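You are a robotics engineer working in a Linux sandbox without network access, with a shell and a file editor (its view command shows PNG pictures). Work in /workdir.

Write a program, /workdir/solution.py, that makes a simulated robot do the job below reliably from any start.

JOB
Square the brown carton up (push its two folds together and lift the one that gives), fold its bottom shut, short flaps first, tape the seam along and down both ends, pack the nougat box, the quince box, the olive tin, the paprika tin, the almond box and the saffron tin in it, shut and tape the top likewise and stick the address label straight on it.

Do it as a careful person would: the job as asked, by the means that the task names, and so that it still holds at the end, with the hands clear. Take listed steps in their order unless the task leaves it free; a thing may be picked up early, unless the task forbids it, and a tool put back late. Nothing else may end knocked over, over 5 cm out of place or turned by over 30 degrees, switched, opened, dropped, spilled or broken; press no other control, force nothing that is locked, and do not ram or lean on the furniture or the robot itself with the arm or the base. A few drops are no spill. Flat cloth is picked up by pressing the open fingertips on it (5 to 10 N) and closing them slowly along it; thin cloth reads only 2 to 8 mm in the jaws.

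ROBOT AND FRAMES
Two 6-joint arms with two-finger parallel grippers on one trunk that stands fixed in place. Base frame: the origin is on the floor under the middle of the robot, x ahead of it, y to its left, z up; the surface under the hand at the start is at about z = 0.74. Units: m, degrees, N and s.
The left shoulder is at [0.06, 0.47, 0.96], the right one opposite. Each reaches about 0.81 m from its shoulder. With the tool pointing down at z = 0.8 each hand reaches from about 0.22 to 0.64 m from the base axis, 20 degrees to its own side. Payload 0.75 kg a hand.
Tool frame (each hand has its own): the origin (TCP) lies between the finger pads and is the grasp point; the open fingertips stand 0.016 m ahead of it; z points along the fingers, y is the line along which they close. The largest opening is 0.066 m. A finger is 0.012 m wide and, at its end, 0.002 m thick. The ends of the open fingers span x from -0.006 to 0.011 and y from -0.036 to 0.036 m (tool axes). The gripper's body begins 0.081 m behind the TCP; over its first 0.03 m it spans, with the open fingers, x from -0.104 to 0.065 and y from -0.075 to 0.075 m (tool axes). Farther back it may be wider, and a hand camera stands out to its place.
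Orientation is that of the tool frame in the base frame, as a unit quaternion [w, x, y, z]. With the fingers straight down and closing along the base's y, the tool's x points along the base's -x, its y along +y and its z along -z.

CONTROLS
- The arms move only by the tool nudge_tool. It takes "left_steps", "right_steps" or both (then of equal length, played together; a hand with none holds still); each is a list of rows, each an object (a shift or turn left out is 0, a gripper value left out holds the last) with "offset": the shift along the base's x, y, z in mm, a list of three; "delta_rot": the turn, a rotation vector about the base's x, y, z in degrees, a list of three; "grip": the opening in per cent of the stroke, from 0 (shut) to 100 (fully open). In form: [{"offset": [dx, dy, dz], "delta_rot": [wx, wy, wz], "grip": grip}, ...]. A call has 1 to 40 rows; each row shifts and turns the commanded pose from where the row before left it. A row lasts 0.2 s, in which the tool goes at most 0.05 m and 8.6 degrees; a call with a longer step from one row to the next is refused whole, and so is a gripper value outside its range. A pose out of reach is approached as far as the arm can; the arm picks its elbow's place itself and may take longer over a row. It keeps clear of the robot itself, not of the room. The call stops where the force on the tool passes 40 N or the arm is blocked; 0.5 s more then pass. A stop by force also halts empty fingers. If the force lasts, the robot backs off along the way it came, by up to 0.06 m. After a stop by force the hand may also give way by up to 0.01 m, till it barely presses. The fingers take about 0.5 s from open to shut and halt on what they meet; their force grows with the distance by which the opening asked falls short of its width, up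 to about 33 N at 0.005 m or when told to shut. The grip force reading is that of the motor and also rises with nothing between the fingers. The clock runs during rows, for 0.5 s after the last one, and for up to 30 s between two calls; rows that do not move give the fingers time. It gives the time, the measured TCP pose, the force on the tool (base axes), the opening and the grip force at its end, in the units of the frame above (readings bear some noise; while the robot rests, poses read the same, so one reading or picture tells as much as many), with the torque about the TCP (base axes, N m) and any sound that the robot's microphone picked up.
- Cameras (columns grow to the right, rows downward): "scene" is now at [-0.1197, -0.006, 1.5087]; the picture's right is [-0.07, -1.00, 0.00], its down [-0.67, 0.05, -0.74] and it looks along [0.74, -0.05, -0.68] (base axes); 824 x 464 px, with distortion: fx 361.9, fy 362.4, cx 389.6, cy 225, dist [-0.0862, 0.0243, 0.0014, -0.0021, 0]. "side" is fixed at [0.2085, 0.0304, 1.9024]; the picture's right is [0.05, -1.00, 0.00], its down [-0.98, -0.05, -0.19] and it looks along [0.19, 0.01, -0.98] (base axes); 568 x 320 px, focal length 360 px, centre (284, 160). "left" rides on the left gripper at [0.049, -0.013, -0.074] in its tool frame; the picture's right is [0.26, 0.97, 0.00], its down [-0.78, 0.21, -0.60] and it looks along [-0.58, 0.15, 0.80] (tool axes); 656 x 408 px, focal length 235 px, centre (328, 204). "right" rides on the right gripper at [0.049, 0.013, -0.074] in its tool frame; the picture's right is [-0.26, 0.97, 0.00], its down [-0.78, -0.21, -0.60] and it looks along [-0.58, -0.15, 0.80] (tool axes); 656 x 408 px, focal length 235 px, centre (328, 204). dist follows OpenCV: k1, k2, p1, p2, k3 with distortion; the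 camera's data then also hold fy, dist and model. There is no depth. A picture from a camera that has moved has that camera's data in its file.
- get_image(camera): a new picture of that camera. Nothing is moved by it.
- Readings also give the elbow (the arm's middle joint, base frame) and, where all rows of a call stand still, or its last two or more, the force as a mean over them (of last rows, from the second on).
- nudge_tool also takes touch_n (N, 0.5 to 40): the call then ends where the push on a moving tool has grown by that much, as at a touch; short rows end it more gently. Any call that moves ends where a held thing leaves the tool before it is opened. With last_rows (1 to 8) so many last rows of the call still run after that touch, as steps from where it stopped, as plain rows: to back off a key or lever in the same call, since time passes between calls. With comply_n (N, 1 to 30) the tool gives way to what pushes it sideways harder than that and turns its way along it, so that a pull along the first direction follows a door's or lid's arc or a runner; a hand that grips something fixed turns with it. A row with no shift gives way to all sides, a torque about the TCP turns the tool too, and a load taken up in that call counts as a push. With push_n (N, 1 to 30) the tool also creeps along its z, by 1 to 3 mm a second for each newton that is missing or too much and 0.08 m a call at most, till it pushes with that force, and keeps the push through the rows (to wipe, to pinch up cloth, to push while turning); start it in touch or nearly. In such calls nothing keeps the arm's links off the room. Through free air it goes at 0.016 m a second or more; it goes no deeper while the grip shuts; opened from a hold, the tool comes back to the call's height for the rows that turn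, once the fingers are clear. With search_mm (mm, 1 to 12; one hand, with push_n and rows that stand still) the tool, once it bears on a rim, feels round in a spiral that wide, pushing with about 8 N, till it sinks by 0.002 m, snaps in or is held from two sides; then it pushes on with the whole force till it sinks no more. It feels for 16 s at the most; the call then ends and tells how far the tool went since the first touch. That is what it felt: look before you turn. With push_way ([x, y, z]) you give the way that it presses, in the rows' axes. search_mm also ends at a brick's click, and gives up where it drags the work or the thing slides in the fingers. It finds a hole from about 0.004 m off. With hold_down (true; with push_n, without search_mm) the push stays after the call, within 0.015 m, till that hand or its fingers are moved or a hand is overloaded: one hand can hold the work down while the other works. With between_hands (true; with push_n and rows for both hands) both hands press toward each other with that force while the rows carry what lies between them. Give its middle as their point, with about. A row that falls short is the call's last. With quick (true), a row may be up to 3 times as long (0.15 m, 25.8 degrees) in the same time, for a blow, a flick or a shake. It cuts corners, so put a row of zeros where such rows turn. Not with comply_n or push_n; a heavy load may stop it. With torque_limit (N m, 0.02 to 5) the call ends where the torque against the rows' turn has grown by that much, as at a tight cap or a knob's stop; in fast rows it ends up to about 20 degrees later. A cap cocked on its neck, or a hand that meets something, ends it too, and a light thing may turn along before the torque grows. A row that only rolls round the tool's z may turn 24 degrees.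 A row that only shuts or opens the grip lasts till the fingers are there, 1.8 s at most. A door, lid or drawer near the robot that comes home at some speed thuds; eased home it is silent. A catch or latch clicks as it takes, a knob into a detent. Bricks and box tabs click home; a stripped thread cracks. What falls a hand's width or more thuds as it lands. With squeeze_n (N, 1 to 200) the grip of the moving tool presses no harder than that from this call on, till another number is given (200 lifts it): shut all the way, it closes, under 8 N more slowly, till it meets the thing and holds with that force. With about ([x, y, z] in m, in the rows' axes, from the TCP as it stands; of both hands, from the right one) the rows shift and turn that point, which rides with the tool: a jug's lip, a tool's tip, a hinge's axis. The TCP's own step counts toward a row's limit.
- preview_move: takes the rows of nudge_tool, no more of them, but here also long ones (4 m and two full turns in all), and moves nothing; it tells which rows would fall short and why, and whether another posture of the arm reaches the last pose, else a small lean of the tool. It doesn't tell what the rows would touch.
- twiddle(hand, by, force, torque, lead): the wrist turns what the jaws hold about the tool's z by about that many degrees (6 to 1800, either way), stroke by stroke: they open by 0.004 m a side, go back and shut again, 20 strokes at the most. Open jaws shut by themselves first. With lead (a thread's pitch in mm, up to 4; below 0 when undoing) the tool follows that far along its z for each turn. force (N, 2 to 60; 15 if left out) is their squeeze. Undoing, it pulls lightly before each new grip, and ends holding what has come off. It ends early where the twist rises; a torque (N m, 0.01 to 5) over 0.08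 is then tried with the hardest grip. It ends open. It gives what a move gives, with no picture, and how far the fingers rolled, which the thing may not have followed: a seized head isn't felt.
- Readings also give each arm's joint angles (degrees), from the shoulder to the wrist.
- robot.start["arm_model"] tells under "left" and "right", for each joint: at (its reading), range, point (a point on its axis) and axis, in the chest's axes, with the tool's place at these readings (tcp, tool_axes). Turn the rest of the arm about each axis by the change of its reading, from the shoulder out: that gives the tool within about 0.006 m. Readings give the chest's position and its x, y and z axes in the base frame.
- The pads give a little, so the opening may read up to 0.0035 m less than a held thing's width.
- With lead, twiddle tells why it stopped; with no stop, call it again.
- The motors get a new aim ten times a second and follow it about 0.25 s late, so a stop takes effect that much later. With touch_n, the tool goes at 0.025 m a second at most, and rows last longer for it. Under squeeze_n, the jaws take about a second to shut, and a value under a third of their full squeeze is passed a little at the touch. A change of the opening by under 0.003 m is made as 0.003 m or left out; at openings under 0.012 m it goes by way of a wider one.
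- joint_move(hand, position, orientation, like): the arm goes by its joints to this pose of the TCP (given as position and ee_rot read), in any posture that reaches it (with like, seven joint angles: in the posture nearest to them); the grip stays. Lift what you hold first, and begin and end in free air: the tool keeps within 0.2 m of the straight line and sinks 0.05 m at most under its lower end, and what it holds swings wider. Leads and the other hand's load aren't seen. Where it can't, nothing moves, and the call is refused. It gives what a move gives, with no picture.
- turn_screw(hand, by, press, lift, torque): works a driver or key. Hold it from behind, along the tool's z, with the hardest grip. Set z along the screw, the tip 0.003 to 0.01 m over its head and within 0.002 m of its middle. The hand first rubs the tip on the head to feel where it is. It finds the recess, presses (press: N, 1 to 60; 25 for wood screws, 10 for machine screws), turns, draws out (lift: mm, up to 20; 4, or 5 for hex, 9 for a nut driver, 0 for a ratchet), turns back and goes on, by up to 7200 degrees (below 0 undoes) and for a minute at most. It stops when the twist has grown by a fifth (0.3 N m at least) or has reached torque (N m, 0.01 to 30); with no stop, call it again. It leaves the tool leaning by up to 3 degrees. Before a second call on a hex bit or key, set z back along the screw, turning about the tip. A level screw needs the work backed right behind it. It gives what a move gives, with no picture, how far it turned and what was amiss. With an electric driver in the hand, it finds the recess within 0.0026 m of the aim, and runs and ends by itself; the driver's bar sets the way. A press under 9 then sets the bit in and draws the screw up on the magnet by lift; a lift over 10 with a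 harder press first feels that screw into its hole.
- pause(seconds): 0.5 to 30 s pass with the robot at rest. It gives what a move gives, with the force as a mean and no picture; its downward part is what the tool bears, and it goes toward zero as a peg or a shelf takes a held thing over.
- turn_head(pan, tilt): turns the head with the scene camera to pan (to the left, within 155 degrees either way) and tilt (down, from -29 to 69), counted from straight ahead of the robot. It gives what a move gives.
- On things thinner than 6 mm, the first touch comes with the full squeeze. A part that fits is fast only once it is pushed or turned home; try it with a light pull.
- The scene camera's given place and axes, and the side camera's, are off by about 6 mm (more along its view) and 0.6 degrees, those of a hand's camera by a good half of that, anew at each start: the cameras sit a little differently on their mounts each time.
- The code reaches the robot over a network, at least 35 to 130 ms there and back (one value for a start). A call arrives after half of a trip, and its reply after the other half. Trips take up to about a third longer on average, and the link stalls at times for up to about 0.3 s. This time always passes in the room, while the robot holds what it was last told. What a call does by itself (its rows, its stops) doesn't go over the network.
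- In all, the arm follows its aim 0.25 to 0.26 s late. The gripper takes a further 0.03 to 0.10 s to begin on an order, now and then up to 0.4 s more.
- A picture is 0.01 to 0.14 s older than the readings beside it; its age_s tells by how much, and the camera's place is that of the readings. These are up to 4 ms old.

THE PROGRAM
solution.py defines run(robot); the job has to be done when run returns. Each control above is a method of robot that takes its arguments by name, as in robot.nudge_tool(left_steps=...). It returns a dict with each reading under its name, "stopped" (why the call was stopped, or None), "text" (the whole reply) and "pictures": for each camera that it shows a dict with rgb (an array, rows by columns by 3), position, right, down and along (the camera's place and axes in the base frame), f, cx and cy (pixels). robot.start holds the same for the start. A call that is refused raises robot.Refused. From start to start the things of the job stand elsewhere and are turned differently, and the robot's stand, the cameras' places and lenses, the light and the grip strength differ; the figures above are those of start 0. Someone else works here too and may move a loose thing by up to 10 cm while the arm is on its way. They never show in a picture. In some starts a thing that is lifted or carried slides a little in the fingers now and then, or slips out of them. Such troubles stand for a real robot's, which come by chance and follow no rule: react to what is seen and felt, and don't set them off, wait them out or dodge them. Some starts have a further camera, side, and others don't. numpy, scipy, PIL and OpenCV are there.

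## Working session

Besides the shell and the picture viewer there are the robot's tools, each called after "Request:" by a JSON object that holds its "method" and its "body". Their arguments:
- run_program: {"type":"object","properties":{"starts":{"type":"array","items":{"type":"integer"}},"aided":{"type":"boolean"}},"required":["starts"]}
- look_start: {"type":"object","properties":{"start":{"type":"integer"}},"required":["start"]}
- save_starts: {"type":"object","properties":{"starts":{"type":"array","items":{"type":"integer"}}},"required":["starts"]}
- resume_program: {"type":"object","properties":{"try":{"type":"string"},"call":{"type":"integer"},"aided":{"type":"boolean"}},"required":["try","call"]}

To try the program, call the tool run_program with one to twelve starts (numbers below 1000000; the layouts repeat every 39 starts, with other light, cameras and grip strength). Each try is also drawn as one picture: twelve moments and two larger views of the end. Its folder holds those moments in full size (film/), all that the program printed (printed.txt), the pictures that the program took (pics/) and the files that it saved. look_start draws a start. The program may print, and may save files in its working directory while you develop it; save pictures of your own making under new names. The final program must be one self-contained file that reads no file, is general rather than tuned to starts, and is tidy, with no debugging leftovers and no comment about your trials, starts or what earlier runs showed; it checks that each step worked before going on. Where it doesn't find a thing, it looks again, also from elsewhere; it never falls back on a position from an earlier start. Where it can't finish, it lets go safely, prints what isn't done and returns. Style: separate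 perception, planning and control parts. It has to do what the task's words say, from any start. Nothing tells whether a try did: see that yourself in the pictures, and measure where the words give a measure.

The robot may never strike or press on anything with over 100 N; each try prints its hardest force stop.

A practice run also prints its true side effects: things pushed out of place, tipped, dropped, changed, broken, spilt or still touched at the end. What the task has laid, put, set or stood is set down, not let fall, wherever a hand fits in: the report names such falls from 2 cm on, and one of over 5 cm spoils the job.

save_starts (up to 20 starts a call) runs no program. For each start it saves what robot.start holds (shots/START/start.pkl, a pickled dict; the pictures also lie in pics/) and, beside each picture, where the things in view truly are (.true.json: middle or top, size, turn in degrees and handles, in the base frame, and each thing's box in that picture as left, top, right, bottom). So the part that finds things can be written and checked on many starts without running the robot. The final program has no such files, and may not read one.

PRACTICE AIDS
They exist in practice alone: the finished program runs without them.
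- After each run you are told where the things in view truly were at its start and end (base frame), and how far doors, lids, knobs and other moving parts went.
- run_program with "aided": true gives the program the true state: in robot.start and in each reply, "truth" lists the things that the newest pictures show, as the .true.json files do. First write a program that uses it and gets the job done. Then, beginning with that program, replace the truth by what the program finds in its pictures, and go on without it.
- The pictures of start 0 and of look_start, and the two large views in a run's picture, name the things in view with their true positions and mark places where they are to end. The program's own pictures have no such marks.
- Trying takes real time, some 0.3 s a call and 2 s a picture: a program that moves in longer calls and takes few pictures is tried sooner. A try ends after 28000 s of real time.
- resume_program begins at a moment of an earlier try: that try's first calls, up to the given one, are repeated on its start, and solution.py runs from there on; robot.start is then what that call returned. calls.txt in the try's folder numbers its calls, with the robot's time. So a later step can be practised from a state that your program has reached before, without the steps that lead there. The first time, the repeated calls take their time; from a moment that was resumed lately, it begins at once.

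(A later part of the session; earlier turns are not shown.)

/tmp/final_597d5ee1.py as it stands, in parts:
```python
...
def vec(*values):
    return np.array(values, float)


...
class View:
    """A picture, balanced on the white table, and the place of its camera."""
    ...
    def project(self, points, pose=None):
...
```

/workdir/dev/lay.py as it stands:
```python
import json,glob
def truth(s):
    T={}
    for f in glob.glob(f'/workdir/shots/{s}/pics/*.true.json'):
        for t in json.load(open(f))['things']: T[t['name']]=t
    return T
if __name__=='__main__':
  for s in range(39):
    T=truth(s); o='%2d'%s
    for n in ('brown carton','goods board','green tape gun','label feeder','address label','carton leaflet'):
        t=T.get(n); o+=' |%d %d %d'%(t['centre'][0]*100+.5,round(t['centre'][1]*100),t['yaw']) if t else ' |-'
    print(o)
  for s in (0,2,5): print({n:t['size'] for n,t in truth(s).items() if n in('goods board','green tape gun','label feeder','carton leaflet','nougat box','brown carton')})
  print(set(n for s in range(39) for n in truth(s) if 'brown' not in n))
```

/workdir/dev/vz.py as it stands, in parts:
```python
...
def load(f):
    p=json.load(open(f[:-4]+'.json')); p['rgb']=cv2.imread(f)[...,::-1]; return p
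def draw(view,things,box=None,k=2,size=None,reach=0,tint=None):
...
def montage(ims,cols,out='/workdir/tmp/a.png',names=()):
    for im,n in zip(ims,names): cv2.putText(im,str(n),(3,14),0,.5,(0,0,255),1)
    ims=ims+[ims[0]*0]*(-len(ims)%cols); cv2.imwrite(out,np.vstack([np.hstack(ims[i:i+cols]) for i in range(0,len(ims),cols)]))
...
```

View /workdir/tmp/a.png

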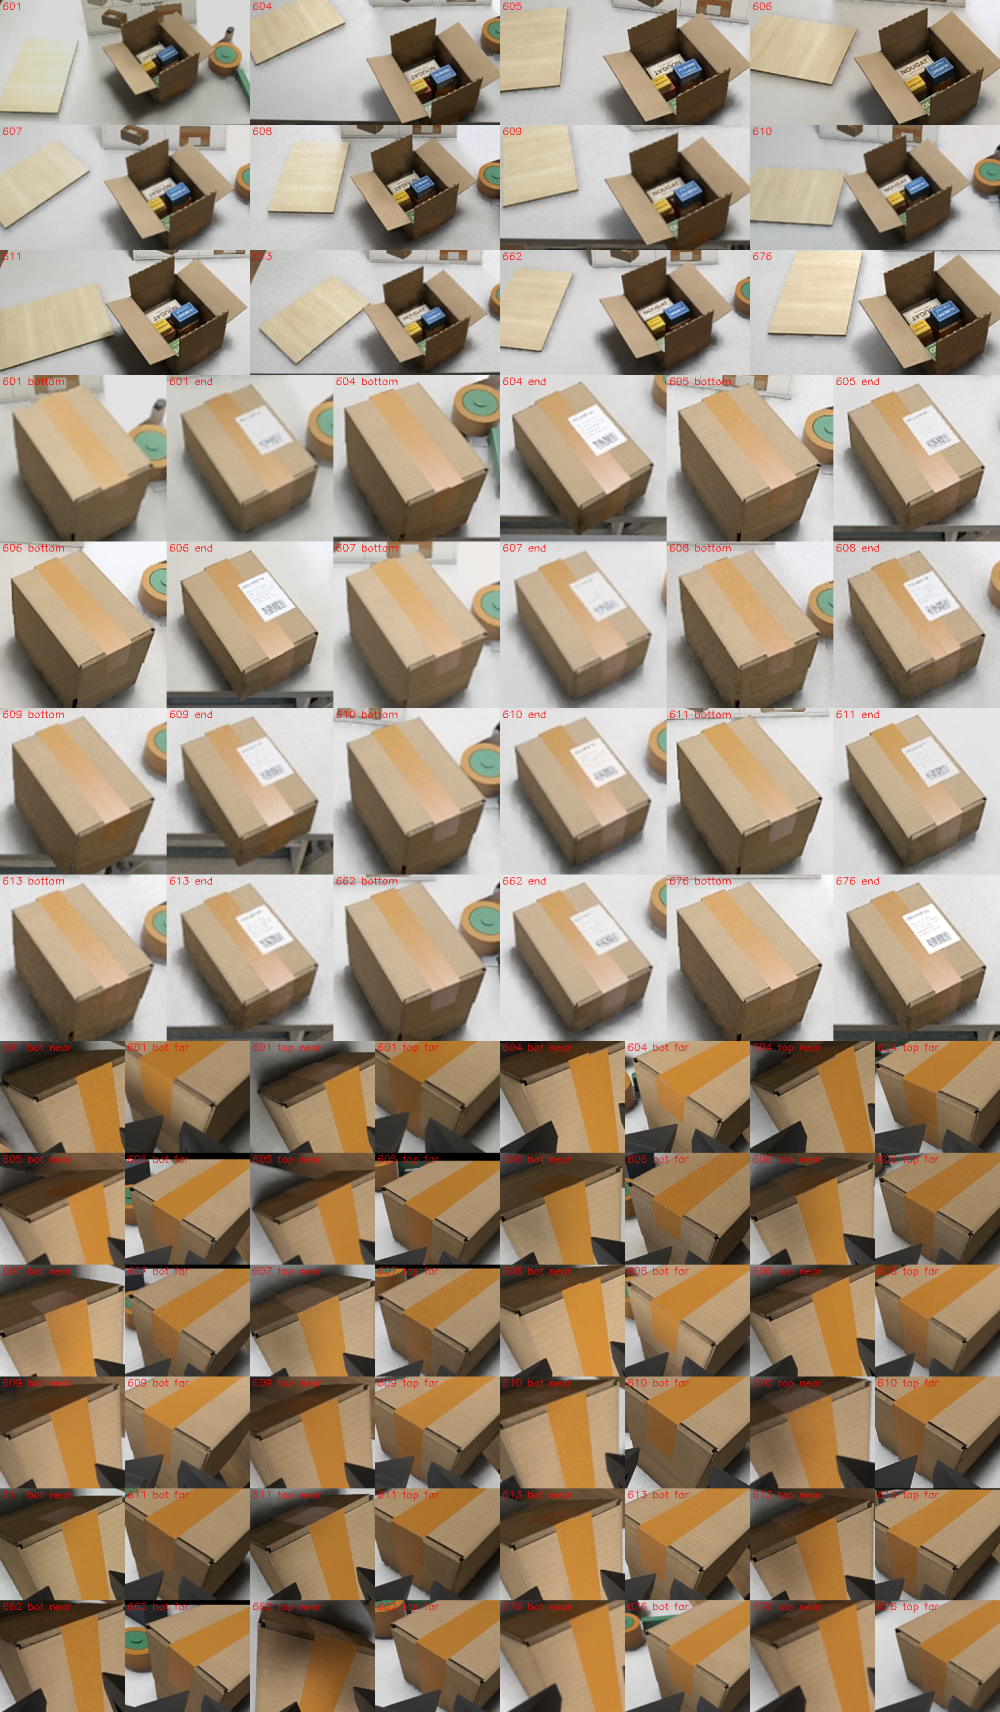

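```bash
cd /workdir && export PYTHONPATH=dev:tmp:$PYTHONPATH OMP_NUM_THREADS=1; cat > tmp/p2.py <<'E'
from vz import *
import re
ims=[];names=[]
for a in sys.argv[2:]:
    s,pat=a.split(':'); F=sorted(glob.glob('runs/%s_start%s/pics/*.png'%(sys.argv[1],s)),key=lambda f:int(f.split('/')[-1].split('_')[0])); F=[f for f in F if 'side' not in f]; q=''.join(f.split('_')[-1][0] for f in F)
    m=list(re.finditer(pat,q))[-1]
    for f in F[m.start():m.end()]:
        w=View('x',load(f)); u=w.project(vec(.42,.08,.82))
        ims.append(draw(w,[],box=(u[0]-190,u[1]-119,u[0]+190,u[1]+119) if 'scene' in f else (0,0,656,408),size=(256,160))); names.append(s+' '+f.split('/')[-1].split('_')[0])
montage(ims,6,names=names)
E
python3 tmp/p2.py 151 601:llssll '609:lsllll(?=ls)' '613:sllsll(?=ll)' 611:sssrsr
```

```text
(no output)
```

View /workdir/tmp/a.png

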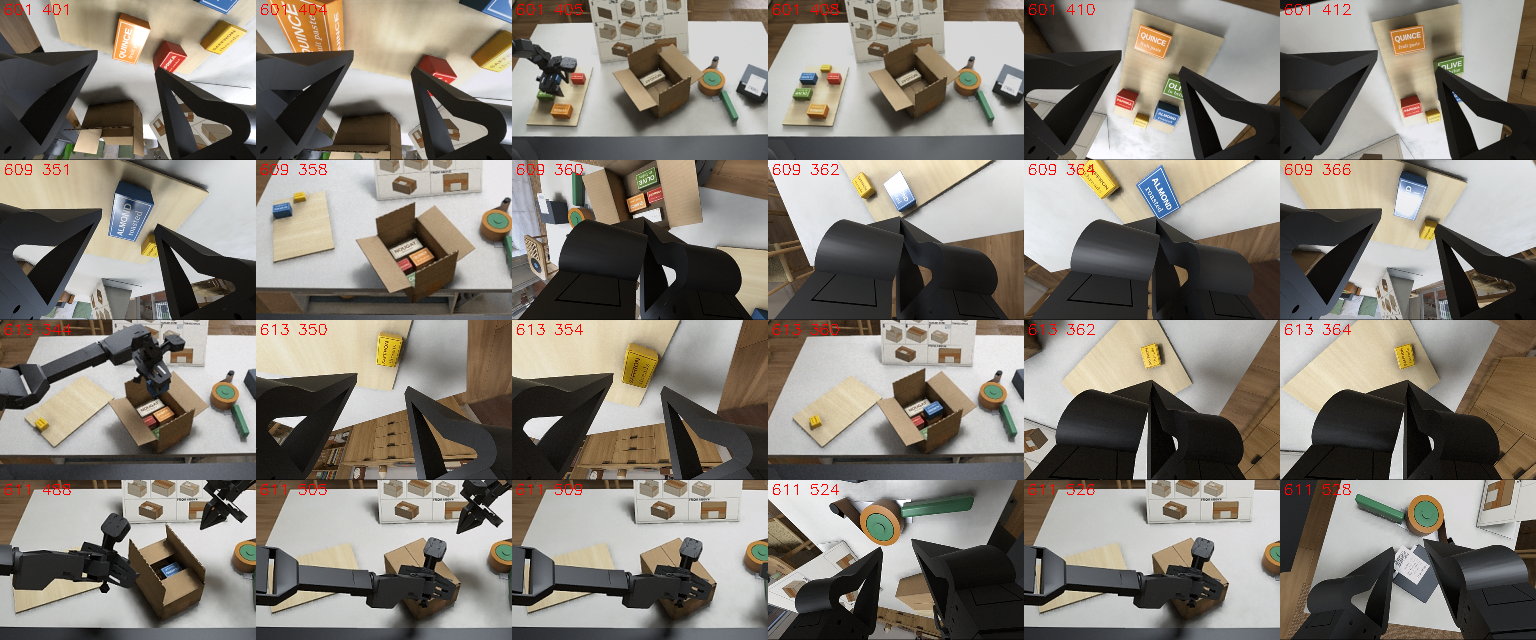

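Request:
{"method": "run_program", "body": {"starts": [615,616,617,618,619,620,621,622,624,625,627,628]}}

```text
start 615: the program ran to its end; ended at 1075 s after 544 calls; force stops 0; side effects: none; picture: runs/152_start615/film.png
truly, at the start (base frame, m): brown carton middle [0.424, 0.042, 0.742], turned -87.0 degrees; nougat box middle [0.422, 0.376, 0.762], turned 100.0 degrees; brown carton inside top [0.382, 0.04, 0.813], turned -87.0 degrees; quince box middle [0.51, 0.339, 0.767], turned 100.0 degrees; olive tin middle [0.491, 0.442, 0.765], turned 100.0 degrees; paprika tin middle [0.591, 0.344, 0.77], turned 100.0 degrees; almond box middle [0.57, 0.456, 0.768], turned 100.0 degrees; saffron tin middle [0.643, 0.411, 0.762], turned 100.0 degrees; address label middle [0.529, -0.506, 0.815], turned -99.0 degrees; goods board middle [0.52, 0.394, 0.745], turned 100.0 degrees; brown carton front bottom flap middle [0.34, 0.038, 0.742], turned to 0.0 degrees (shut 90.0, open 0.0); brown carton left bottom flap middle [0.342, 0.073, 0.748], turned to 0.0 degrees (shut 90.0, open 0.0); brown carton back bottom flap middle [0.347, -0.102, 0.751], turned to 0.0 degrees (shut 90.0, open 0.0); brown carton left wall middle [0.422, 0.077, 0.748], turned to 2.0 degrees (shut 90.0, open 0.0); brown carton back wall middle [0.431, -0.098, 0.751], turned to 178.0 degrees (shut 90.0, open 0.0); brown carton left top flap middle [0.502, 0.081, 0.748], turned to 0.0 degrees (shut 90.0, open 0.0)
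truly, at the end (base frame, m): brown carton middle [0.33, 0.016, 0.79], turned 30.0 degrees; nougat box middle [0.419, -0.022, 0.759], turned 119.0 degrees; brown carton inside top [0.366, -0.046, 0.748], turned 30.0 degrees; quince box middle [0.381, -0.074, 0.76], turned 120.0 degrees; olive tin middle [0.304, -0.056, 0.762], turned -59.0 degrees; paprika tin middle [0.348, -0.011, 0.763], turned 119.0 degrees; almond box middle [0.379, -0.073, 0.795], turned -62.0 degrees; saffron tin middle [0.348, -0.009, 0.795], turned 119.0 degrees; address label middle [0.384, -0.08, 0.84], turned -61.0 degrees; goods board middle [0.52, 0.394, 0.745], turned 100.0 degrees; label feeder middle [0.567, -0.512, 0.777], turned -99.0 degrees; green tape gun middle [0.496, -0.309, 0.769], turned 3.0 degrees
truly, parts that move: brown carton front bottom flap turns from 90 (shut) to 0 (open) degrees: 0 at the start, -1.4 to 90.6 on the way, 90 at the end; brown carton left bottom flap turns from 90 (shut) to 0 (open) degrees: 0 at the start, 0 to 142.7 on the way, 89.7 at the end; brown carton back bottom flap turns from 90 (shut) to 0 (open) degrees: 0 at the start, -9 to 90.6 on the way, 90 at the end; brown carton left wall turns from 90 (shut) to 0 (open) degrees: 2 at the start, 2 to 135 on the way, 89.4 at the end; brown carton back wall turns from 90 (shut) to 0 (open) degrees: 178 at the start, 45 to 178 on the way, 90.6 at the end; brown carton left top flap turns from 90 (shut) to 0 (open) degrees: 0 at the start, 0 to 139 on the way, 91.6 at the end; brown carton front top flap turns from 90 (shut) to 0 (open) degrees: 0 at the start, -121.6 to 90.6 on the way, 90.4 at the end; brown carton back top flap turns from 90 (shut) to 0 (open) degrees: 0 at the start, -126.7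 to 90.5 on the way, 90.5 at the end

start 616: the program ran to its end; ended at 1229 s after 596 calls; force stops 0; side effects: none; picture: runs/152_start616/film.png
truly, at the start (base frame, m): brown carton middle [0.349, 0.05, 0.742], turned -96.0 degrees; nougat box middle [0.519, 0.29, 0.762], turned -114.0 degrees; brown carton inside top [0.307, 0.055, 0.813], turned -96.0 degrees; quince box middle [0.467, 0.37, 0.767], turned -114.0 degrees; olive tin middle [0.425, 0.274, 0.765], turned -114.0 degrees; paprika tin middle [0.398, 0.411, 0.77], turned -114.0 degrees; almond box middle [0.352, 0.306, 0.768], turned -114.0 degrees; saffron tin middle [0.316, 0.384, 0.762], turned -114.0 degrees; address label middle [0.436, -0.511, 0.815], turned -53.0 degrees; brown carton back wall middle [0.333, -0.089, 0.751], turned to 178.0 degrees (shut 90.0, open 0.0); brown carton left wall middle [0.352, 0.085, 0.748], turned to 2.0 degrees (shut 90.0, open 0.0); brown carton front top flap middle [0.432, 0.041, 0.742], turned to 0.0 degrees (shut 90.0, open 0.0); brown carton left top flap middle [0.432, 0.076, 0.748], turned to 0.0 degrees (shut 90.0, open 0.0); brown carton back top flap middle [0.417, -0.098, 0.751], turned to 0.0 degrees (shut 90.0, open 0.0); brown carton front bottom flap middle [0.265, 0.059, 0.742], turned to 0.0 degrees (shut 90.0, open 0.0); brown carton left bottom flap middle [0.273, 0.094, 0.748], turned to 0.0 degrees (shut 90.0, open 0.0)
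truly, at the end (base frame, m): brown carton middle [0.339, 0.021, 0.79], turned 29.0 degrees; nougat box middle [0.426, -0.018, 0.759], turned 119.0 degrees; quince box middle [0.389, -0.067, 0.76], turned -60.0 degrees; olive tin middle [0.313, -0.054, 0.762], turned -61.0 degrees; paprika tin middle [0.356, -0.006, 0.763], turned -62.0 degrees; almond box middle [0.39, -0.069, 0.795], turned 118.0 degrees; saffron tin middle [0.356, -0.004, 0.795], turned -61.0 degrees; address label middle [0.389, -0.069, 0.84], turned -60.0 degrees; label feeder middle [0.466, -0.489, 0.777], turned -53.0 degrees; goods board middle [0.428, 0.33, 0.745], turned -114.0 degrees; green tape gun middle [0.446, -0.28, 0.769], turned -4.0 degrees
truly, parts that move: brown carton back wall turns from 90 (shut) to 0 (open) degrees: 178 at the start, 45 to 178 on the way, 89.9 at the end; brown carton left wall turns from 90 (shut) to 0 (open) degrees: 2 at the start, 2 to 135 on the way, 90.1 at the end; brown carton front top flap turns from 90 (shut) to 0 (open) degrees: 0 at the start, -122.5 to 90.8 on the way, 90.6 at the end; brown carton left top flap turns from 90 (shut) to 0 (open) degrees: 0 at the start, 0 to 138.9 on the way, 94 at the end; brown carton back top flap turns from 90 (shut) to 0 (open) degrees: 0 at the start, -126.8 to 90.8 on the way, 90.6 at the end; brown carton front bottom flap turns from 90 (shut) to 0 (open) degrees: 0 at the start, 0 to 90.5 on the way, 90 at the end; brown carton left bottom flap turns from 90 (shut) to 0 (open) degrees: 0 at the start, 0 to 141.9 on the way, 89.7 at the end; brown carton back bottom flap turns from 90 (shut) to 0 (open) degrees: 0 at the start, -9.9 to 90.5 on the way, 90 at the end

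start 617: the program ran to its end; ended at 1033 s after 541 calls; force stops 0; side effects: none; picture: runs/152_start617/film.png
truly, at the start (base frame, m): nougat box middle [0.426, 0.433, 0.762], turned 61.0 degrees; brown carton inside top [0.44, 0.078, 0.813], turned -112.0 degrees; quince box middle [0.471, 0.349, 0.767], turned 61.0 degrees; olive tin middle [0.521, 0.44, 0.765], turned 61.0 degrees; paprika tin middle [0.537, 0.302, 0.77], turned 61.0 degrees; almond box middle [0.591, 0.402, 0.768], turned 61.0 degrees; saffron tin middle [0.62, 0.321, 0.762], turned 61.0 degrees; address label middle [0.469, -0.522, 0.815], turned -60.0 degrees; brown carton back bottom flap middle [0.349, -0.036, 0.751], turned to 0.0 degrees (shut 90.0, open 0.0); goods board middle [0.514, 0.385, 0.745], turned 61.0 degrees; brown carton back wall middle [0.427, -0.067, 0.751], turned to 178.0 degrees (shut 90.0, open 0.0); brown carton front bottom flap middle [0.401, 0.094, 0.742], turned to 0.0 degrees (shut 90.0, open 0.0); brown carton left bottom flap middle [0.418, 0.125, 0.748], turned to 0.0 degrees (shut 90.0, open 0.0); brown carton back top flap middle [0.505, -0.098, 0.751], turned to 0.0 degrees (shut 90.0, open 0.0); brown carton left wall middle [0.492, 0.095, 0.748], turned to 2.0 degrees (shut 90.0, open 0.0); brown carton front top flap middle [0.557, 0.032, 0.742], turned to 0.0 degrees (shut 90.0, open 0.0)
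truly, at the end (base frame, m): brown carton middle [0.336, 0.016, 0.79], turned 29.0 degrees; nougat box middle [0.427, -0.019, 0.759], turned -58.0 degrees; brown carton inside top [0.371, -0.046, 0.748], turned 29.0 degrees; quince box middle [0.386, -0.07, 0.76], turned -60.0 degrees; olive tin middle [0.308, -0.052, 0.762], turned -59.0 degrees; paprika tin middle [0.347, -0.013, 0.763], turned -60.0 degrees; almond box middle [0.39, -0.073, 0.795], turned 120.0 degrees; saffron tin middle [0.352, -0.007, 0.795], turned -60.0 degrees; address label middle [0.389, -0.073, 0.84], turned -60.0 degrees; label feeder middle [0.502, -0.503, 0.777], turned -60.0 degrees; green tape gun middle [0.447, -0.329, 0.769], turned -5.0 degrees; goods board middle [0.514, 0.385, 0.745], turned 61.0 degrees
truly, parts that move: brown carton back bottom flap turns from 90 (shut) to 0 (open) degrees: 0 at the start, -10.3 to 90.5 on the way, 90 at the end; brown carton back wall turns from 90 (shut) to 0 (open) degrees: 178 at the start, 45 to 178 on the way, 90.1 at the end; brown carton front bottom flap turns from 90 (shut) to 0 (open) degrees: 0 at the start, -1.5 to 90.5 on the way, 90 at the end; brown carton left bottom flap turns from 90 (shut) to 0 (open) degrees: 0 at the start, 0 to 142.4 on the way, 89.7 at the end; brown carton back top flap turns from 90 (shut) to 0 (open) degrees: 0 at the start, -125.7 to 90.5 on the way, 90.4 at the end; brown carton left wall turns from 90 (shut) to 0 (open) degrees: 2 at the start, 2 to 135 on the way, 89.9 at the end; brown carton front top flap turns from 90 (shut) to 0 (open) degrees: 0 at the start, -122.5 to 90.5 on the way, 90.4 at the end; brown carton left top flap turns from 90 (shut) to 0 (open) degrees: 0 at the start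, 0 to 138.3 on the way, 91.2 at the end

start 618: the program ran to its end; ended at 1102 s after 559 calls; force stops 0; side effects: none; picture: runs/152_start618/film.png
truly, at the start (base frame, m): brown carton middle [0.389, 0.029, 0.742], turned -66.0 degrees; nougat box middle [0.495, 0.336, 0.762], turned -74.0 degrees; brown carton inside top [0.351, 0.012, 0.813], turned -66.0 degrees; quince box middle [0.404, 0.365, 0.767], turned -74.0 degrees; olive tin middle [0.432, 0.264, 0.765], turned -74.0 degrees; paprika tin middle [0.324, 0.353, 0.77], turned -74.0 degrees; almond box middle [0.355, 0.243, 0.768], turned -74.0 degrees; saffron tin middle [0.278, 0.281, 0.762], turned -74.0 degrees; address label middle [0.429, -0.508, 0.815], turned -92.0 degrees; brown carton front bottom flap middle [0.313, -0.005, 0.742], turned to 0.0 degrees (shut 90.0, open 0.0); brown carton left bottom flap middle [0.302, 0.029, 0.748], turned to 0.0 degrees (shut 90.0, open 0.0); brown carton back bottom flap middle [0.369, -0.133, 0.751], turned to 0.0 degrees (shut 90.0, open 0.0); goods board middle [0.399, 0.309, 0.745], turned -74.0 degrees; brown carton left wall middle [0.375, 0.061, 0.748], turned to 2.0 degrees (shut 90.0, open 0.0); brown carton back wall middle [0.446, -0.098, 0.751], turned to 178.0 degrees (shut 90.0, open 0.0); brown carton left top flap middle [0.448, 0.094, 0.748], turned to 0.0 degrees (shut 90.0, open 0.0)
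truly, at the end (base frame, m): brown carton middle [0.328, 0.016, 0.79], turned 28.0 degrees; nougat box middle [0.415, -0.024, 0.759], turned -62.0 degrees; brown carton inside top [0.362, -0.047, 0.748], turned 28.0 degrees; quince box middle [0.376, -0.072, 0.76], turned -61.0 degrees; olive tin middle [0.3, -0.057, 0.762], turned -64.0 degrees; paprika tin middle [0.346, -0.013, 0.763], turned -62.0 degrees; almond box middle [0.378, -0.074, 0.795], turned -62.0 degrees; saffron tin middle [0.345, -0.013, 0.795], turned -62.0 degrees; address label middle [0.38, -0.078, 0.84], turned -61.0 degrees; label feeder middle [0.467, -0.509, 0.777], turned -92.0 degrees; green tape gun middle [0.407, -0.322, 0.769], turned 5.0 degrees; goods board middle [0.399, 0.309, 0.745], turned -74.0 degrees
truly, parts that move: brown carton front bottom flap turns from 90 (shut) to 0 (open) degrees: 0 at the start, -2.6 to 90.6 on the way, 90 at the end; brown carton left bottom flap turns from 90 (shut) to 0 (open) degrees: 0 at the start, 0 to 140.3 on the way, 89.7 at the end; brown carton back bottom flap turns from 90 (shut) to 0 (open) degrees: 0 at the start, -9.6 to 90.6 on the way, 90 at the end; brown carton left wall turns from 90 (shut) to 0 (open) degrees: 2 at the start, 2 to 135 on the way, 89.9 at the end; brown carton back wall turns from 90 (shut) to 0 (open) degrees: 178 at the start, 45 to 178 on the way, 90.1 at the end; brown carton left top flap turns from 90 (shut) to 0 (open) degrees: 0 at the start, 0 to 139.2 on the way, 93.8 at the end; brown carton front top flap turns from 90 (shut) to 0 (open) degrees: 0 at the start, -124.2 to 90.7 on the way, 90.6 at the end; brown carton back top flap turns from 90 (shut) to 0 (open) degrees: 0 at the start, -125.8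 to 90.7 on the way, 90.6 at the end

start 619: the program ran to its end; ended at 1241 s after 623 calls; force stops 0; side effects: none; picture: runs/152_start619/film.png
truly, at the start (base frame, m): brown carton middle [0.412, 0.083, 0.742], turned -61.0 degrees; nougat box middle [0.474, 0.36, 0.762], turned 111.0 degrees; brown carton inside top [0.375, 0.063, 0.813], turned -61.0 degrees; quince box middle [0.567, 0.34, 0.767], turned 111.0 degrees; olive tin middle [0.53, 0.438, 0.765], turned 111.0 degrees; paprika tin middle [0.645, 0.36, 0.77], turned 111.0 degrees; almond box middle [0.605, 0.466, 0.768], turned 111.0 degrees; saffron tin middle [0.685, 0.436, 0.762], turned 111.0 degrees; address label middle [0.463, -0.442, 0.815], turned -64.0 degrees; brown carton front bottom flap middle [0.339, 0.043, 0.742], turned to 0.0 degrees (shut 90.0, open 0.0); brown carton back bottom flap middle [0.405, -0.08, 0.751], turned to 0.0 degrees (shut 90.0, open 0.0); brown carton left bottom flap middle [0.325, 0.075, 0.748], turned to 0.0 degrees (shut 90.0, open 0.0); brown carton back wall middle [0.479, -0.04, 0.751], turned to 178.0 degrees (shut 90.0, open 0.0); brown carton left wall middle [0.396, 0.113, 0.748], turned to 2.0 degrees (shut 90.0, open 0.0); goods board middle [0.567, 0.396, 0.745], turned 111.0 degrees; brown carton left top flap middle [0.466, 0.152, 0.748], turned to 0.0 degrees (shut 90.0, open 0.0)
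truly, at the end (base frame, m): brown carton middle [0.332, 0.017, 0.79], turned 28.0 degrees; nougat box middle [0.418, -0.024, 0.759], turned 117.0 degrees; brown carton inside top [0.366, -0.046, 0.748], turned 28.0 degrees; quince box middle [0.379, -0.073, 0.76], turned 119.0 degrees; olive tin middle [0.308, -0.053, 0.762], turned 118.0 degrees; paprika tin middle [0.346, -0.011, 0.763], turned 117.0 degrees; almond box middle [0.379, -0.076, 0.795], turned 119.0 degrees; saffron tin middle [0.345, -0.009, 0.795], turned 115.0 degrees; address label middle [0.386, -0.077, 0.841], turned -64.0 degrees; label feeder middle [0.497, -0.425, 0.777], turned -64.0 degrees; goods board middle [0.567, 0.396, 0.745], turned 111.0 degrees; green tape gun middle [0.459, -0.243, 0.769], turned -4.0 degrees
truly, parts that move: brown carton front bottom flap turns from 90 (shut) to 0 (open) degrees: 0 at the start, -2.1 to 90.9 on the way, 90 at the end; brown carton back bottom flap turns from 90 (shut) to 0 (open) degrees: 0 at the start, -8.9 to 90.9 on the way, 90 at the end; brown carton left bottom flap turns from 90 (shut) to 0 (open) degrees: 0 at the start, 0 to 142 on the way, 89.7 at the end; brown carton back wall turns from 90 (shut) to 0 (open) degrees: 178 at the start, 45 to 178 on the way, 90.3 at the end; brown carton left wall turns from 90 (shut) to 0 (open) degrees: 2 at the start, 2 to 135 on the way, 89.7 at the end; brown carton left top flap turns from 90 (shut) to 0 (open) degrees: 0 at the start, 0 to 139.2 on the way, 93.9 at the end; brown carton front top flap turns from 90 (shut) to 0 (open) degrees: 0 at the start, -122.9 to 90.8 on the way, 90.6 at the end; brown carton back top flap turns from 90 (shut) to 0 (open) degrees: 0 at the start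, -130.6 to 90.8 on the way, 90.6 at the end

start 620: the program ran to its end; ended at 1311 s after 661 calls; force stops 0; side effects: none; picture: runs/152_start620/film.png
truly, at the start (base frame, m): brown carton middle [0.365, 0.212, 0.742], turned -77.0 degrees; nougat box middle [0.397, 0.609, 0.762], turned 4.0 degrees; brown carton inside top [0.324, 0.202, 0.813], turned -77.0 degrees; quince box middle [0.351, 0.526, 0.767], turned 4.0 degrees; olive tin middle [0.454, 0.533, 0.765], turned 4.0 degrees; paprika tin middle [0.346, 0.446, 0.77], turned 4.0 degrees; almond box middle [0.46, 0.453, 0.768], turned 4.0 degrees; saffron tin middle [0.407, 0.386, 0.762], turned 4.0 degrees; address label middle [0.431, -0.337, 0.815], turned -123.0 degrees; brown carton back bottom flap middle [0.316, 0.056, 0.751], turned to 0.0 degrees (shut 90.0, open 0.0); brown carton back wall middle [0.397, 0.076, 0.751], turned to 178.0 degrees (shut 90.0, open 0.0); brown carton front bottom flap middle [0.283, 0.192, 0.742], turned to 0.0 degrees (shut 90.0, open 0.0); brown carton left bottom flap middle [0.279, 0.228, 0.748], turned to 0.0 degrees (shut 90.0, open 0.0); brown carton back top flap middle [0.479, 0.095, 0.751], turned to 0.0 degrees (shut 90.0, open 0.0); brown carton left wall middle [0.356, 0.246, 0.748], turned to 2.0 degrees (shut 90.0, open 0.0); brown carton left top flap middle [0.434, 0.265, 0.748], turned to 0.0 degrees (shut 90.0, open 0.0)
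truly, at the end (base frame, m): brown carton middle [0.328, 0.142, 0.79], turned 32.0 degrees; nougat box middle [0.418, 0.104, 0.759], turned -58.0 degrees; brown carton inside top [0.366, 0.082, 0.748], turned 32.0 degrees; quince box middle [0.381, 0.058, 0.76], turned 125.0 degrees; olive tin middle [0.31, 0.065, 0.762], turned -57.0 degrees; paprika tin middle [0.345, 0.116, 0.763], turned 121.0 degrees; saffron tin middle [0.346, 0.111, 0.795], turned -58.0 degrees; address label middle [0.389, 0.053, 0.841], turned -58.0 degrees; goods board middle [0.404, 0.51, 0.745], turned 4.0 degrees; label feeder middle [0.463, -0.358, 0.777], turned -123.0 degrees; brown carton front top flap middle [0.347, 0.112, 0.838], turned to 90.6 degrees (shut 90.0, open 0.0); brown carton right top flap middle [0.427, 0.12, 0.831], turned to 94.4 degrees (shut 90.0, open 0.0); brown carton right wall middle [0.457, 0.139, 0.79], turned to 89.7 degrees (shut 90.0, open 0.0)
truly, parts that move: brown carton back bottom flap turns from 90 (shut) to 0 (open) degrees: 0 at the start, -10.4 to 90.8 on the way, 90 at the end; brown carton back wall turns from 90 (shut) to 0 (open) degrees: 178 at the start, 45 to 178 on the way, 90.3 at the end; brown carton front bottom flap turns from 90 (shut) to 0 (open) degrees: 0 at the start, -1.8 to 90.8 on the way, 90 at the end; brown carton left bottom flap turns from 90 (shut) to 0 (open) degrees: 0 at the start, 0 to 142.4 on the way, 89.7 at the end; brown carton back top flap turns from 90 (shut) to 0 (open) degrees: 0 at the start, -129 to 90.8 on the way, 90.6 at the end; brown carton left wall turns from 90 (shut) to 0 (open) degrees: 2 at the start, 2 to 135 on the way, 89.7 at the end; brown carton left top flap turns from 90 (shut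) to 0 (open) degrees: 0 at the start, 0 to 139.3 on the way, 94.1 at the end; brown carton front top flap turns from 90 (shut) to 0 (open) degrees: 0 at the start, -125.2 to 90.8 on the way, 90.6 at the end

start 621: the program ran to its end; ended at 1095 s after 559 calls; force stops 0; side effects: none; picture: runs/152_start621/film.png
truly, at the start (base frame, m): brown carton middle [0.437, -0.027, 0.742], turned -87.0 degrees; nougat box middle [0.559, 0.32, 0.762], turned -57.0 degrees; brown carton inside top [0.394, -0.029, 0.813], turned -87.0 degrees; quince box middle [0.463, 0.319, 0.767], turned -57.0 degrees; olive tin middle [0.52, 0.232, 0.765], turned -57.0 degrees; paprika tin middle [0.391, 0.284, 0.77], turned -57.0 degrees; almond box middle [0.454, 0.188, 0.768], turned -57.0 degrees; saffron tin middle [0.369, 0.201, 0.762], turned -57.0 degrees; address label middle [0.452, -0.55, 0.815], turned -75.0 degrees; goods board middle [0.475, 0.265, 0.745], turned -57.0 degrees; brown carton front bottom flap middle [0.353, -0.031, 0.742], turned to 0.0 degrees (shut 90.0, open 0.0); brown carton back bottom flap middle [0.359, -0.171, 0.751], turned to 0.0 degrees (shut 90.0, open 0.0); brown carton left bottom flap middle [0.355, 0.004, 0.748], turned to 0.0 degrees (shut 90.0, open 0.0); brown carton left wall middle [0.435, 0.008, 0.748], turned to 2.0 degrees (shut 90.0, open 0.0); brown carton back wall middle [0.443, -0.167, 0.751], turned to 178.0 degrees (shut 90.0, open 0.0); brown carton left top flap middle [0.515, 0.012, 0.748], turned to 0.0 degrees (shut 90.0, open 0.0)
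truly, at the end (base frame, m): brown carton middle [0.333, 0.019, 0.79], turned 29.0 degrees; nougat box middle [0.423, -0.018, 0.759], turned 121.0 degrees; brown carton inside top [0.368, -0.044, 0.748], turned 29.0 degrees; quince box middle [0.385, -0.07, 0.76], turned 119.0 degrees; olive tin middle [0.306, -0.05, 0.762], turned -60.0 degrees; paprika tin middle [0.348, -0.006, 0.763], turned 119.0 degrees; almond box middle [0.384, -0.073, 0.795], turned -60.0 degrees; saffron tin middle [0.347, -0.006, 0.795], turned -62.0 degrees; address label middle [0.386, -0.074, 0.84], turned -61.0 degrees; label feeder middle [0.489, -0.54, 0.777], turned -75.0 degrees; green tape gun middle [0.46, -0.355, 0.769], turned 14.0 degrees; goods board middle [0.475, 0.265, 0.745], turned -57.0 degrees
truly, parts that move: brown carton front bottom flap turns from 90 (shut) to 0 (open) degrees: 0 at the start, -1.3 to 90.6 on the way, 90 at the end; brown carton back bottom flap turns from 90 (shut) to 0 (open) degrees: 0 at the start, -9.2 to 90.6 on the way, 90 at the end; brown carton left bottom flap turns from 90 (shut) to 0 (open) degrees: 0 at the start, 0 to 140.5 on the way, 89.7 at the end; brown carton left wall turns from 90 (shut) to 0 (open) degrees: 2 at the start, 2 to 135 on the way, 89.6 at the end; brown carton back wall turns from 90 (shut) to 0 (open) degrees: 178 at the start, 45 to 178 on the way, 90.4 at the end; brown carton left top flap turns from 90 (shut) to 0 (open) degrees: 0 at the start, 0 to 139 on the way, 94 at the end; brown carton front top flap turns from 90 (shut) to 0 (open) degrees: 0 at the start, -122.6 to 90.8 on the way, 90.6 at the end; brown carton back top flap turns from 90 (shut) to 0 (open) degrees: 0 at the start, -125.8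 to 90.8 on the way, 90.6 at the end

start 622: the program ran to its end; ended at 1137 s after 551 calls; force stops 0; side effects: none; picture: runs/152_start622/film.png
truly, at the start (base frame, m): brown carton middle [0.403, 0.084, 0.742], turned -102.0 degrees; nougat box middle [0.535, 0.519, 0.762], turned 10.0 degrees; brown carton inside top [0.362, 0.093, 0.813], turned -102.0 degrees; quince box middle [0.498, 0.431, 0.767], turned 10.0 degrees; olive tin middle [0.601, 0.45, 0.765], turned 10.0 degrees; paprika tin middle [0.503, 0.351, 0.77], turned 10.0 degrees; almond box middle [0.615, 0.371, 0.768], turned 10.0 degrees; saffron tin middle [0.571, 0.298, 0.762], turned 10.0 degrees; address label middle [0.474, -0.427, 0.815], turned -101.0 degrees; goods board middle [0.553, 0.421, 0.745], turned 10.0 degrees; brown carton back bottom flap middle [0.292, -0.035, 0.751], turned to 0.0 degrees (shut 90.0, open 0.0); brown carton back wall middle [0.374, -0.053, 0.751], turned to 178.0 degrees (shut 90.0, open 0.0); brown carton front bottom flap middle [0.321, 0.101, 0.742], turned to 0.0 degrees (shut 90.0, open 0.0); brown carton left bottom flap middle [0.332, 0.135, 0.748], turned to 0.0 degrees (shut 90.0, open 0.0); brown carton left wall middle [0.41, 0.119, 0.748], turned to 2.0 degrees (shut 90.0, open 0.0); brown carton back top flap middle [0.456, -0.07, 0.751], turned to 0.0 degrees (shut 90.0, open 0.0)
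truly, at the end (base frame, m): brown carton middle [0.333, 0.016, 0.79], turned 29.0 degrees; quince box middle [0.383, -0.07, 0.76], turned 120.0 degrees; olive tin middle [0.304, -0.049, 0.762], turned 114.0 degrees; paprika tin middle [0.347, -0.01, 0.763], turned 118.0 degrees; almond box middle [0.386, -0.075, 0.795], turned -62.0 degrees; saffron tin middle [0.349, -0.011, 0.795], turned 119.0 degrees; address label middle [0.383, -0.078, 0.84], turned -63.0 degrees; label feeder middle [0.511, -0.434, 0.777], turned -101.0 degrees; goods board middle [0.553, 0.421, 0.745], turned 10.0 degrees; green tape gun middle [0.456, -0.253, 0.769], turned 2.0 degrees
truly, parts that move: brown carton back bottom flap turns from 90 (shut) to 0 (open) degrees: 0 at the start, -10.6 to 90.6 on the way, 90 at the end; brown carton back wall turns from 90 (shut) to 0 (open) degrees: 178 at the start, 45 to 178 on the way, 90.5 at the end; brown carton front bottom flap turns from 90 (shut) to 0 (open) degrees: 0 at the start, -1.9 to 90.6 on the way, 90 at the end; brown carton left bottom flap turns from 90 (shut) to 0 (open) degrees: 0 at the start, 0 to 140.6 on the way, 89.7 at the end; brown carton left wall turns from 90 (shut) to 0 (open) degrees: 2 at the start, 2 to 135 on the way, 89.5 at the end; brown carton back top flap turns from 90 (shut) to 0 (open) degrees: 0 at the start, -129.2 to 90.7 on the way, 90.5 at the end; brown carton front top flap turns from 90 (shut) to 0 (open) degrees: 0 at the start, -122.2 to 90.7 on the way, 90.5 at the end; brown carton left top flap turns from 90 (shut) to 0 (open) degrees: 0 at the start, 0 to 139.1 on the way, 92.8 at the end

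start 624: the program ran to its end; ended at 1219 s after 617 calls; force stops 0; side effects: none; picture: runs/152_start624/film.png
truly, at the start (base frame, m): brown carton middle [0.407, 0.092, 0.742], turned -74.0 degrees; nougat box middle [0.468, 0.385, 0.762], turned 109.0 degrees; brown carton inside top [0.366, 0.081, 0.813], turned -74.0 degrees; quince box middle [0.56, 0.361, 0.767], turned 109.0 degrees; olive tin middle [0.527, 0.46, 0.765], turned 109.0 degrees; paprika tin middle [0.639, 0.378, 0.77], turned 109.0 degrees; almond box middle [0.602, 0.486, 0.768], turned 109.0 degrees; saffron tin middle [0.681, 0.452, 0.762], turned 109.0 degrees; address label middle [0.487, -0.44, 0.815], turned -65.0 degrees; brown carton back bottom flap middle [0.365, -0.065, 0.751], turned to 0.0 degrees (shut 90.0, open 0.0); brown carton front bottom flap middle [0.326, 0.069, 0.742], turned to 0.0 degrees (shut 90.0, open 0.0); brown carton left bottom flap middle [0.32, 0.104, 0.748], turned to 0.0 degrees (shut 90.0, open 0.0); brown carton back wall middle [0.446, -0.042, 0.751], turned to 178.0 degrees (shut 90.0, open 0.0); brown carton left wall middle [0.397, 0.126, 0.748], turned to 2.0 degrees (shut 90.0, open 0.0); brown carton back top flap middle [0.526, -0.018, 0.751], turned to 0.0 degrees (shut 90.0, open 0.0); brown carton front top flap middle [0.487, 0.116, 0.742], turned to 0.0 degrees (shut 90.0, open 0.0)
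truly, at the end (base frame, m): brown carton middle [0.341, 0.02, 0.79], turned 27.0 degrees; nougat box middle [0.427, -0.022, 0.759], turned 119.0 degrees; brown carton inside top [0.374, -0.044, 0.748], turned 27.0 degrees; quince box middle [0.389, -0.073, 0.76], turned 119.0 degrees; olive tin middle [0.31, -0.047, 0.762], turned -61.0 degrees; paprika tin middle [0.357, -0.009, 0.763], turned 117.0 degrees; almond box middle [0.387, -0.069, 0.795], turned -63.0 degrees; saffron tin middle [0.352, -0.013, 0.795], turned 119.0 degrees; address label middle [0.393, -0.073, 0.84], turned -63.0 degrees; label feeder middle [0.521, -0.424, 0.777], turned -65.0 degrees; goods board middle [0.562, 0.417, 0.745], turned 109.0 degrees; green tape gun middle [0.442, -0.246, 0.769], turned 6.0 degrees
truly, parts that move: brown carton back bottom flap turns from 90 (shut) to 0 (open) degrees: 0 at the start, -9.8 to 90.6 on the way, 90 at the end; brown carton front bottom flap turns from 90 (shut) to 0 (open) degrees: 0 at the start, -1.5 to 90.6 on the way, 90 at the end; brown carton left bottom flap turns from 90 (shut) to 0 (open) degrees: 0 at the start, 0 to 138.7 on the way, 89.7 at the end; brown carton back wall turns from 90 (shut) to 0 (open) degrees: 178 at the start, 45 to 178 on the way, 90.3 at the end; brown carton left wall turns from 90 (shut) to 0 (open) degrees: 2 at the start, 2 to 135 on the way, 89.7 at the end; brown carton back top flap turns from 90 (shut) to 0 (open) degrees: 0 at the start, -127.5 to 90.6 on the way, 90.5 at the end; brown carton front top flap turns from 90 (shut) to 0 (open) degrees: 0 at the start, -123.3 to 90.6 on the way, 90.5 at the end; brown carton left top flap turns from 90 (shut) to 0 (open) degrees: 0 at the start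, 0 to 139.1 on the way, 92.3 at the end

start 625: the program ran to its end; ended at 1049 s after 521 calls; force stops 0; side effects: none; picture: runs/152_start625/film.png
truly, at the start (base frame, m): brown carton middle [0.471, 0.047, 0.742], turned -118.0 degrees; nougat box middle [0.57, 0.378, 0.762], turned -73.0 degrees; brown carton inside top [0.434, 0.067, 0.813], turned -118.0 degrees; quince box middle [0.478, 0.404, 0.767], turned -73.0 degrees; olive tin middle [0.509, 0.305, 0.765], turned -73.0 degrees; paprika tin middle [0.399, 0.39, 0.77], turned -73.0 degrees; almond box middle [0.432, 0.281, 0.768], turned -73.0 degrees; saffron tin middle [0.354, 0.317, 0.762], turned -73.0 degrees; address label middle [0.423, -0.495, 0.815], turned -110.0 degrees; goods board middle [0.474, 0.349, 0.745], turned -73.0 degrees; brown carton back bottom flap middle [0.332, -0.037, 0.751], turned to 0.0 degrees (shut 90.0, open 0.0); brown carton back wall middle [0.406, -0.076, 0.751], turned to 178.0 degrees (shut 90.0, open 0.0); brown carton front bottom flap middle [0.397, 0.086, 0.742], turned to 0.0 degrees (shut 90.0, open 0.0); brown carton left bottom flap middle [0.417, 0.116, 0.748], turned to 0.0 degrees (shut 90.0, open 0.0); brown carton back top flap middle [0.48, -0.116, 0.751], turned to 0.0 degrees (shut 90.0, open 0.0); brown carton left wall middle [0.488, 0.078, 0.748], turned to 2.0 degrees (shut 90.0, open 0.0)
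truly, at the end (base frame, m): brown carton middle [0.333, 0.019, 0.79], turned 29.0 degrees; nougat box middle [0.423, -0.016, 0.759], turned -60.0 degrees; brown carton inside top [0.368, -0.043, 0.748], turned 29.0 degrees; quince box middle [0.384, -0.066, 0.76], turned 119.0 degrees; olive tin middle [0.309, -0.051, 0.762], turned -61.0 degrees; paprika tin middle [0.35, -0.009, 0.763], turned -60.0 degrees; almond box middle [0.385, -0.071, 0.795], turned -60.0 degrees; saffron tin middle [0.348, -0.004, 0.795], turned 119.0 degrees; address label middle [0.387, -0.074, 0.84], turned -61.0 degrees; label feeder middle [0.458, -0.508, 0.777], turned -110.0 degrees; goods board middle [0.474, 0.349, 0.745], turned -73.0 degrees; green tape gun middle [0.456, -0.299, 0.769], turned 2.0 degrees
truly, parts that move: brown carton back bottom flap turns from 90 (shut) to 0 (open) degrees: 0 at the start, -10.1 to 90.7 on the way, 90 at the end; brown carton back wall turns from 90 (shut) to 0 (open) degrees: 178 at the start, 45 to 178 on the way, 90.4 at the end; brown carton front bottom flap turns from 90 (shut) to 0 (open) degrees: 0 at the start, -1.4 to 90.7 on the way, 90 at the end; brown carton left bottom flap turns from 90 (shut) to 0 (open) degrees: 0 at the start, 0 to 139.6 on the way, 89.7 at the end; brown carton back top flap turns from 90 (shut) to 0 (open) degrees: 0 at the start, -125.1 to 90.8 on the way, 90.7 at the end; brown carton left wall turns from 90 (shut) to 0 (open) degrees: 2 at the start, 2 to 135 on the way, 89.6 at the end; brown carton left top flap turns from 90 (shut) to 0 (open) degrees: 0 at the start, 0 to 139.4 on the way, 94.5 at the end; brown carton front top flap turns from 90 (shut) to 0 (open) degrees: 0 at the start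, -123.7 to 90.9 on the way, 90.7 at the end

start 627: the program ran to its end; ended at 1102 s after 554 calls; force stops 0; side effects: none; picture: runs/152_start627/film.png
truly, at the start (base frame, m): brown carton middle [0.348, -0.019, 0.742], turned -119.0 degrees; nougat box middle [0.568, 0.364, 0.762], turned -76.0 degrees; brown carton inside top [0.311, 0.001, 0.813], turned -119.0 degrees; quince box middle [0.478, 0.396, 0.767], turned -76.0 degrees; olive tin middle [0.503, 0.295, 0.765], turned -76.0 degrees; paprika tin middle [0.398, 0.386, 0.77], turned -76.0 degrees; almond box middle [0.426, 0.276, 0.768], turned -76.0 degrees; saffron tin middle [0.35, 0.316, 0.762], turned -76.0 degrees; address label middle [0.33, -0.521, 0.815], turned -75.0 degrees; goods board middle [0.471, 0.34, 0.745], turned -76.0 degrees; brown carton left wall middle [0.364, 0.012, 0.748], turned to 2.0 degrees (shut 90.0, open 0.0); brown carton left bottom flap middle [0.294, 0.05, 0.748], turned to 0.0 degrees (shut 90.0, open 0.0); brown carton left top flap middle [0.435, -0.026, 0.748], turned to 0.0 degrees (shut 90.0, open 0.0); brown carton front bottom flap middle [0.274, 0.021, 0.742], turned to 0.0 degrees (shut 90.0, open 0.0); brown carton front top flap middle [0.421, -0.059, 0.742], turned to 0.0 degrees (shut 90.0, open 0.0); brown carton back wall middle [0.281, -0.142, 0.751], turned to 178.0 degrees (shut 90.0, open 0.0)
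truly, at the end (base frame, m): brown carton middle [0.328, 0.018, 0.79], turned 29.0 degrees; nougat box middle [0.416, -0.023, 0.759], turned -63.0 degrees; brown carton inside top [0.362, -0.045, 0.748], turned 29.0 degrees; quince box middle [0.377, -0.073, 0.76], turned 118.0 degrees; olive tin middle [0.297, -0.049, 0.762], turned 123.0 degrees; paprika tin middle [0.343, -0.008, 0.763], turned 119.0 degrees; almond box middle [0.379, -0.071, 0.795], turned -61.0 degrees; saffron tin middle [0.344, -0.009, 0.795], turned -62.0 degrees; address label middle [0.381, -0.077, 0.84], turned -64.0 degrees; label feeder middle [0.366, -0.511, 0.777], turned -75.0 degrees; green tape gun middle [0.38, -0.318, 0.769], turned 10.0 degrees; goods board middle [0.471, 0.34, 0.745], turned -76.0 degrees
truly, parts that move: brown carton left wall turns from 90 (shut) to 0 (open) degrees: 2 at the start, 2 to 135 on the way, 89.7 at the end; brown carton left bottom flap turns from 90 (shut) to 0 (open) degrees: 0 at the start, 0 to 139.1 on the way, 89.7 at the end; brown carton left top flap turns from 90 (shut) to 0 (open) degrees: 0 at the start, 0 to 138.6 on the way, 92.7 at the end; brown carton front bottom flap turns from 90 (shut) to 0 (open) degrees: 0 at the start, -1.2 to 90.6 on the way, 90 at the end; brown carton front top flap turns from 90 (shut) to 0 (open) degrees: 0 at the start, -123.2 to 90.7 on the way, 90.5 at the end; brown carton back wall turns from 90 (shut) to 0 (open) degrees: 178 at the start, 45 to 178 on the way, 90.3 at the end; brown carton back bottom flap turns from 90 (shut) to 0 (open) degrees: 0 at the start, -9.5 to 90.5 on the way, 90 at the end; brown carton back top flap turns from 90 (shut) to 0 (open) degrees: 0 at the start,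 -120.7 to 90.6 on the way, 90.5 at the end

start 628: the program ran to its end; ended at 1124 s after 530 calls; force stops 0; side effects: none; picture: runs/152_start628/film.png
truly, at the start (base frame, m): brown carton middle [0.457, -0.043, 0.742], turned -86.0 degrees; nougat box middle [0.488, 0.174, 0.762], turned -157.0 degrees; brown carton inside top [0.415, -0.046, 0.813], turned -86.0 degrees; quince box middle [0.505, 0.268, 0.767], turned -157.0 degrees; olive tin middle [0.409, 0.227, 0.765], turned -157.0 degrees; paprika tin middle [0.484, 0.345, 0.77], turned -157.0 degrees; almond box middle [0.379, 0.301, 0.768], turned -157.0 degrees; saffron tin middle [0.406, 0.382, 0.762], turned -157.0 degrees; address label middle [0.416, -0.535, 0.815], turned -108.0 degrees; goods board middle [0.45, 0.266, 0.745], turned -157.0 degrees; brown carton left bottom flap middle [0.374, -0.013, 0.748], turned to 0.0 degrees (shut 90.0, open 0.0); brown carton front bottom flap middle [0.373, -0.049, 0.742], turned to 0.0 degrees (shut 90.0, open 0.0); brown carton back bottom flap middle [0.382, -0.188, 0.751], turned to 0.0 degrees (shut 90.0, open 0.0); brown carton left wall middle [0.454, -0.008, 0.748], turned to 2.0 degrees (shut 90.0, open 0.0); brown carton left top flap middle [0.534, -0.003, 0.748], turned to 0.0 degrees (shut 90.0, open 0.0); brown carton back wall middle [0.466, -0.183, 0.751], turned to 178.0 degrees (shut 90.0, open 0.0)
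truly, at the end (base frame, m): brown carton middle [0.329, 0.019, 0.79], turned 29.0 degrees; nougat box middle [0.416, -0.02, 0.759], turned -61.0 degrees; brown carton inside top [0.364, -0.044, 0.748], turned 29.0 degrees; quince box middle [0.379, -0.07, 0.76], turned -60.0 degrees; olive tin middle [0.301, -0.053, 0.762], turned 118.0 degrees; paprika tin middle [0.345, -0.01, 0.763], turned 120.0 degrees; almond box middle [0.378, -0.071, 0.795], turned -61.0 degrees; saffron tin middle [0.341, -0.002, 0.795], turned -61.0 degrees; address label middle [0.377, -0.074, 0.84], turned -65.0 degrees; label feeder middle [0.453, -0.546, 0.777], turned -108.0 degrees; green tape gun middle [0.452, -0.357, 0.769], turned -9.0 degrees; goods board middle [0.45, 0.266, 0.745], turned -157.0 degrees
truly, parts that move: brown carton left bottom flap turns from 90 (shut) to 0 (open) degrees: 0 at the start, 0 to 142.8 on the way, 89.7 at the end; brown carton front bottom flap turns from 90 (shut) to 0 (open) degrees: 0 at the start, -1.2 to 90.6 on the way, 90 at the end; brown carton back bottom flap turns from 90 (shut) to 0 (open) degrees: 0 at the start, -9.5 to 90.6 on the way, 90 at the end; brown carton left wall turns from 90 (shut) to 0 (open) degrees: 2 at the start, 2 to 135 on the way, 90 at the end; brown carton left top flap turns from 90 (shut) to 0 (open) degrees: 0 at the start, -0.1 to 139.1 on the way, 92.6 at the end; brown carton back wall turns from 90 (shut) to 0 (open) degrees: 178 at the start, 45 to 178 on the way, 90 at the end; brown carton front top flap turns from 90 (shut) to 0 (open) degrees: 0 at the start, -122.6 to 90.7 on the way, 90.5 at the end; brown carton back top flap turns from 90 (shut) to 0 (open) degrees: 0 at the start, -127.6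 to 90.6 on the way, 90.5 at the end
```

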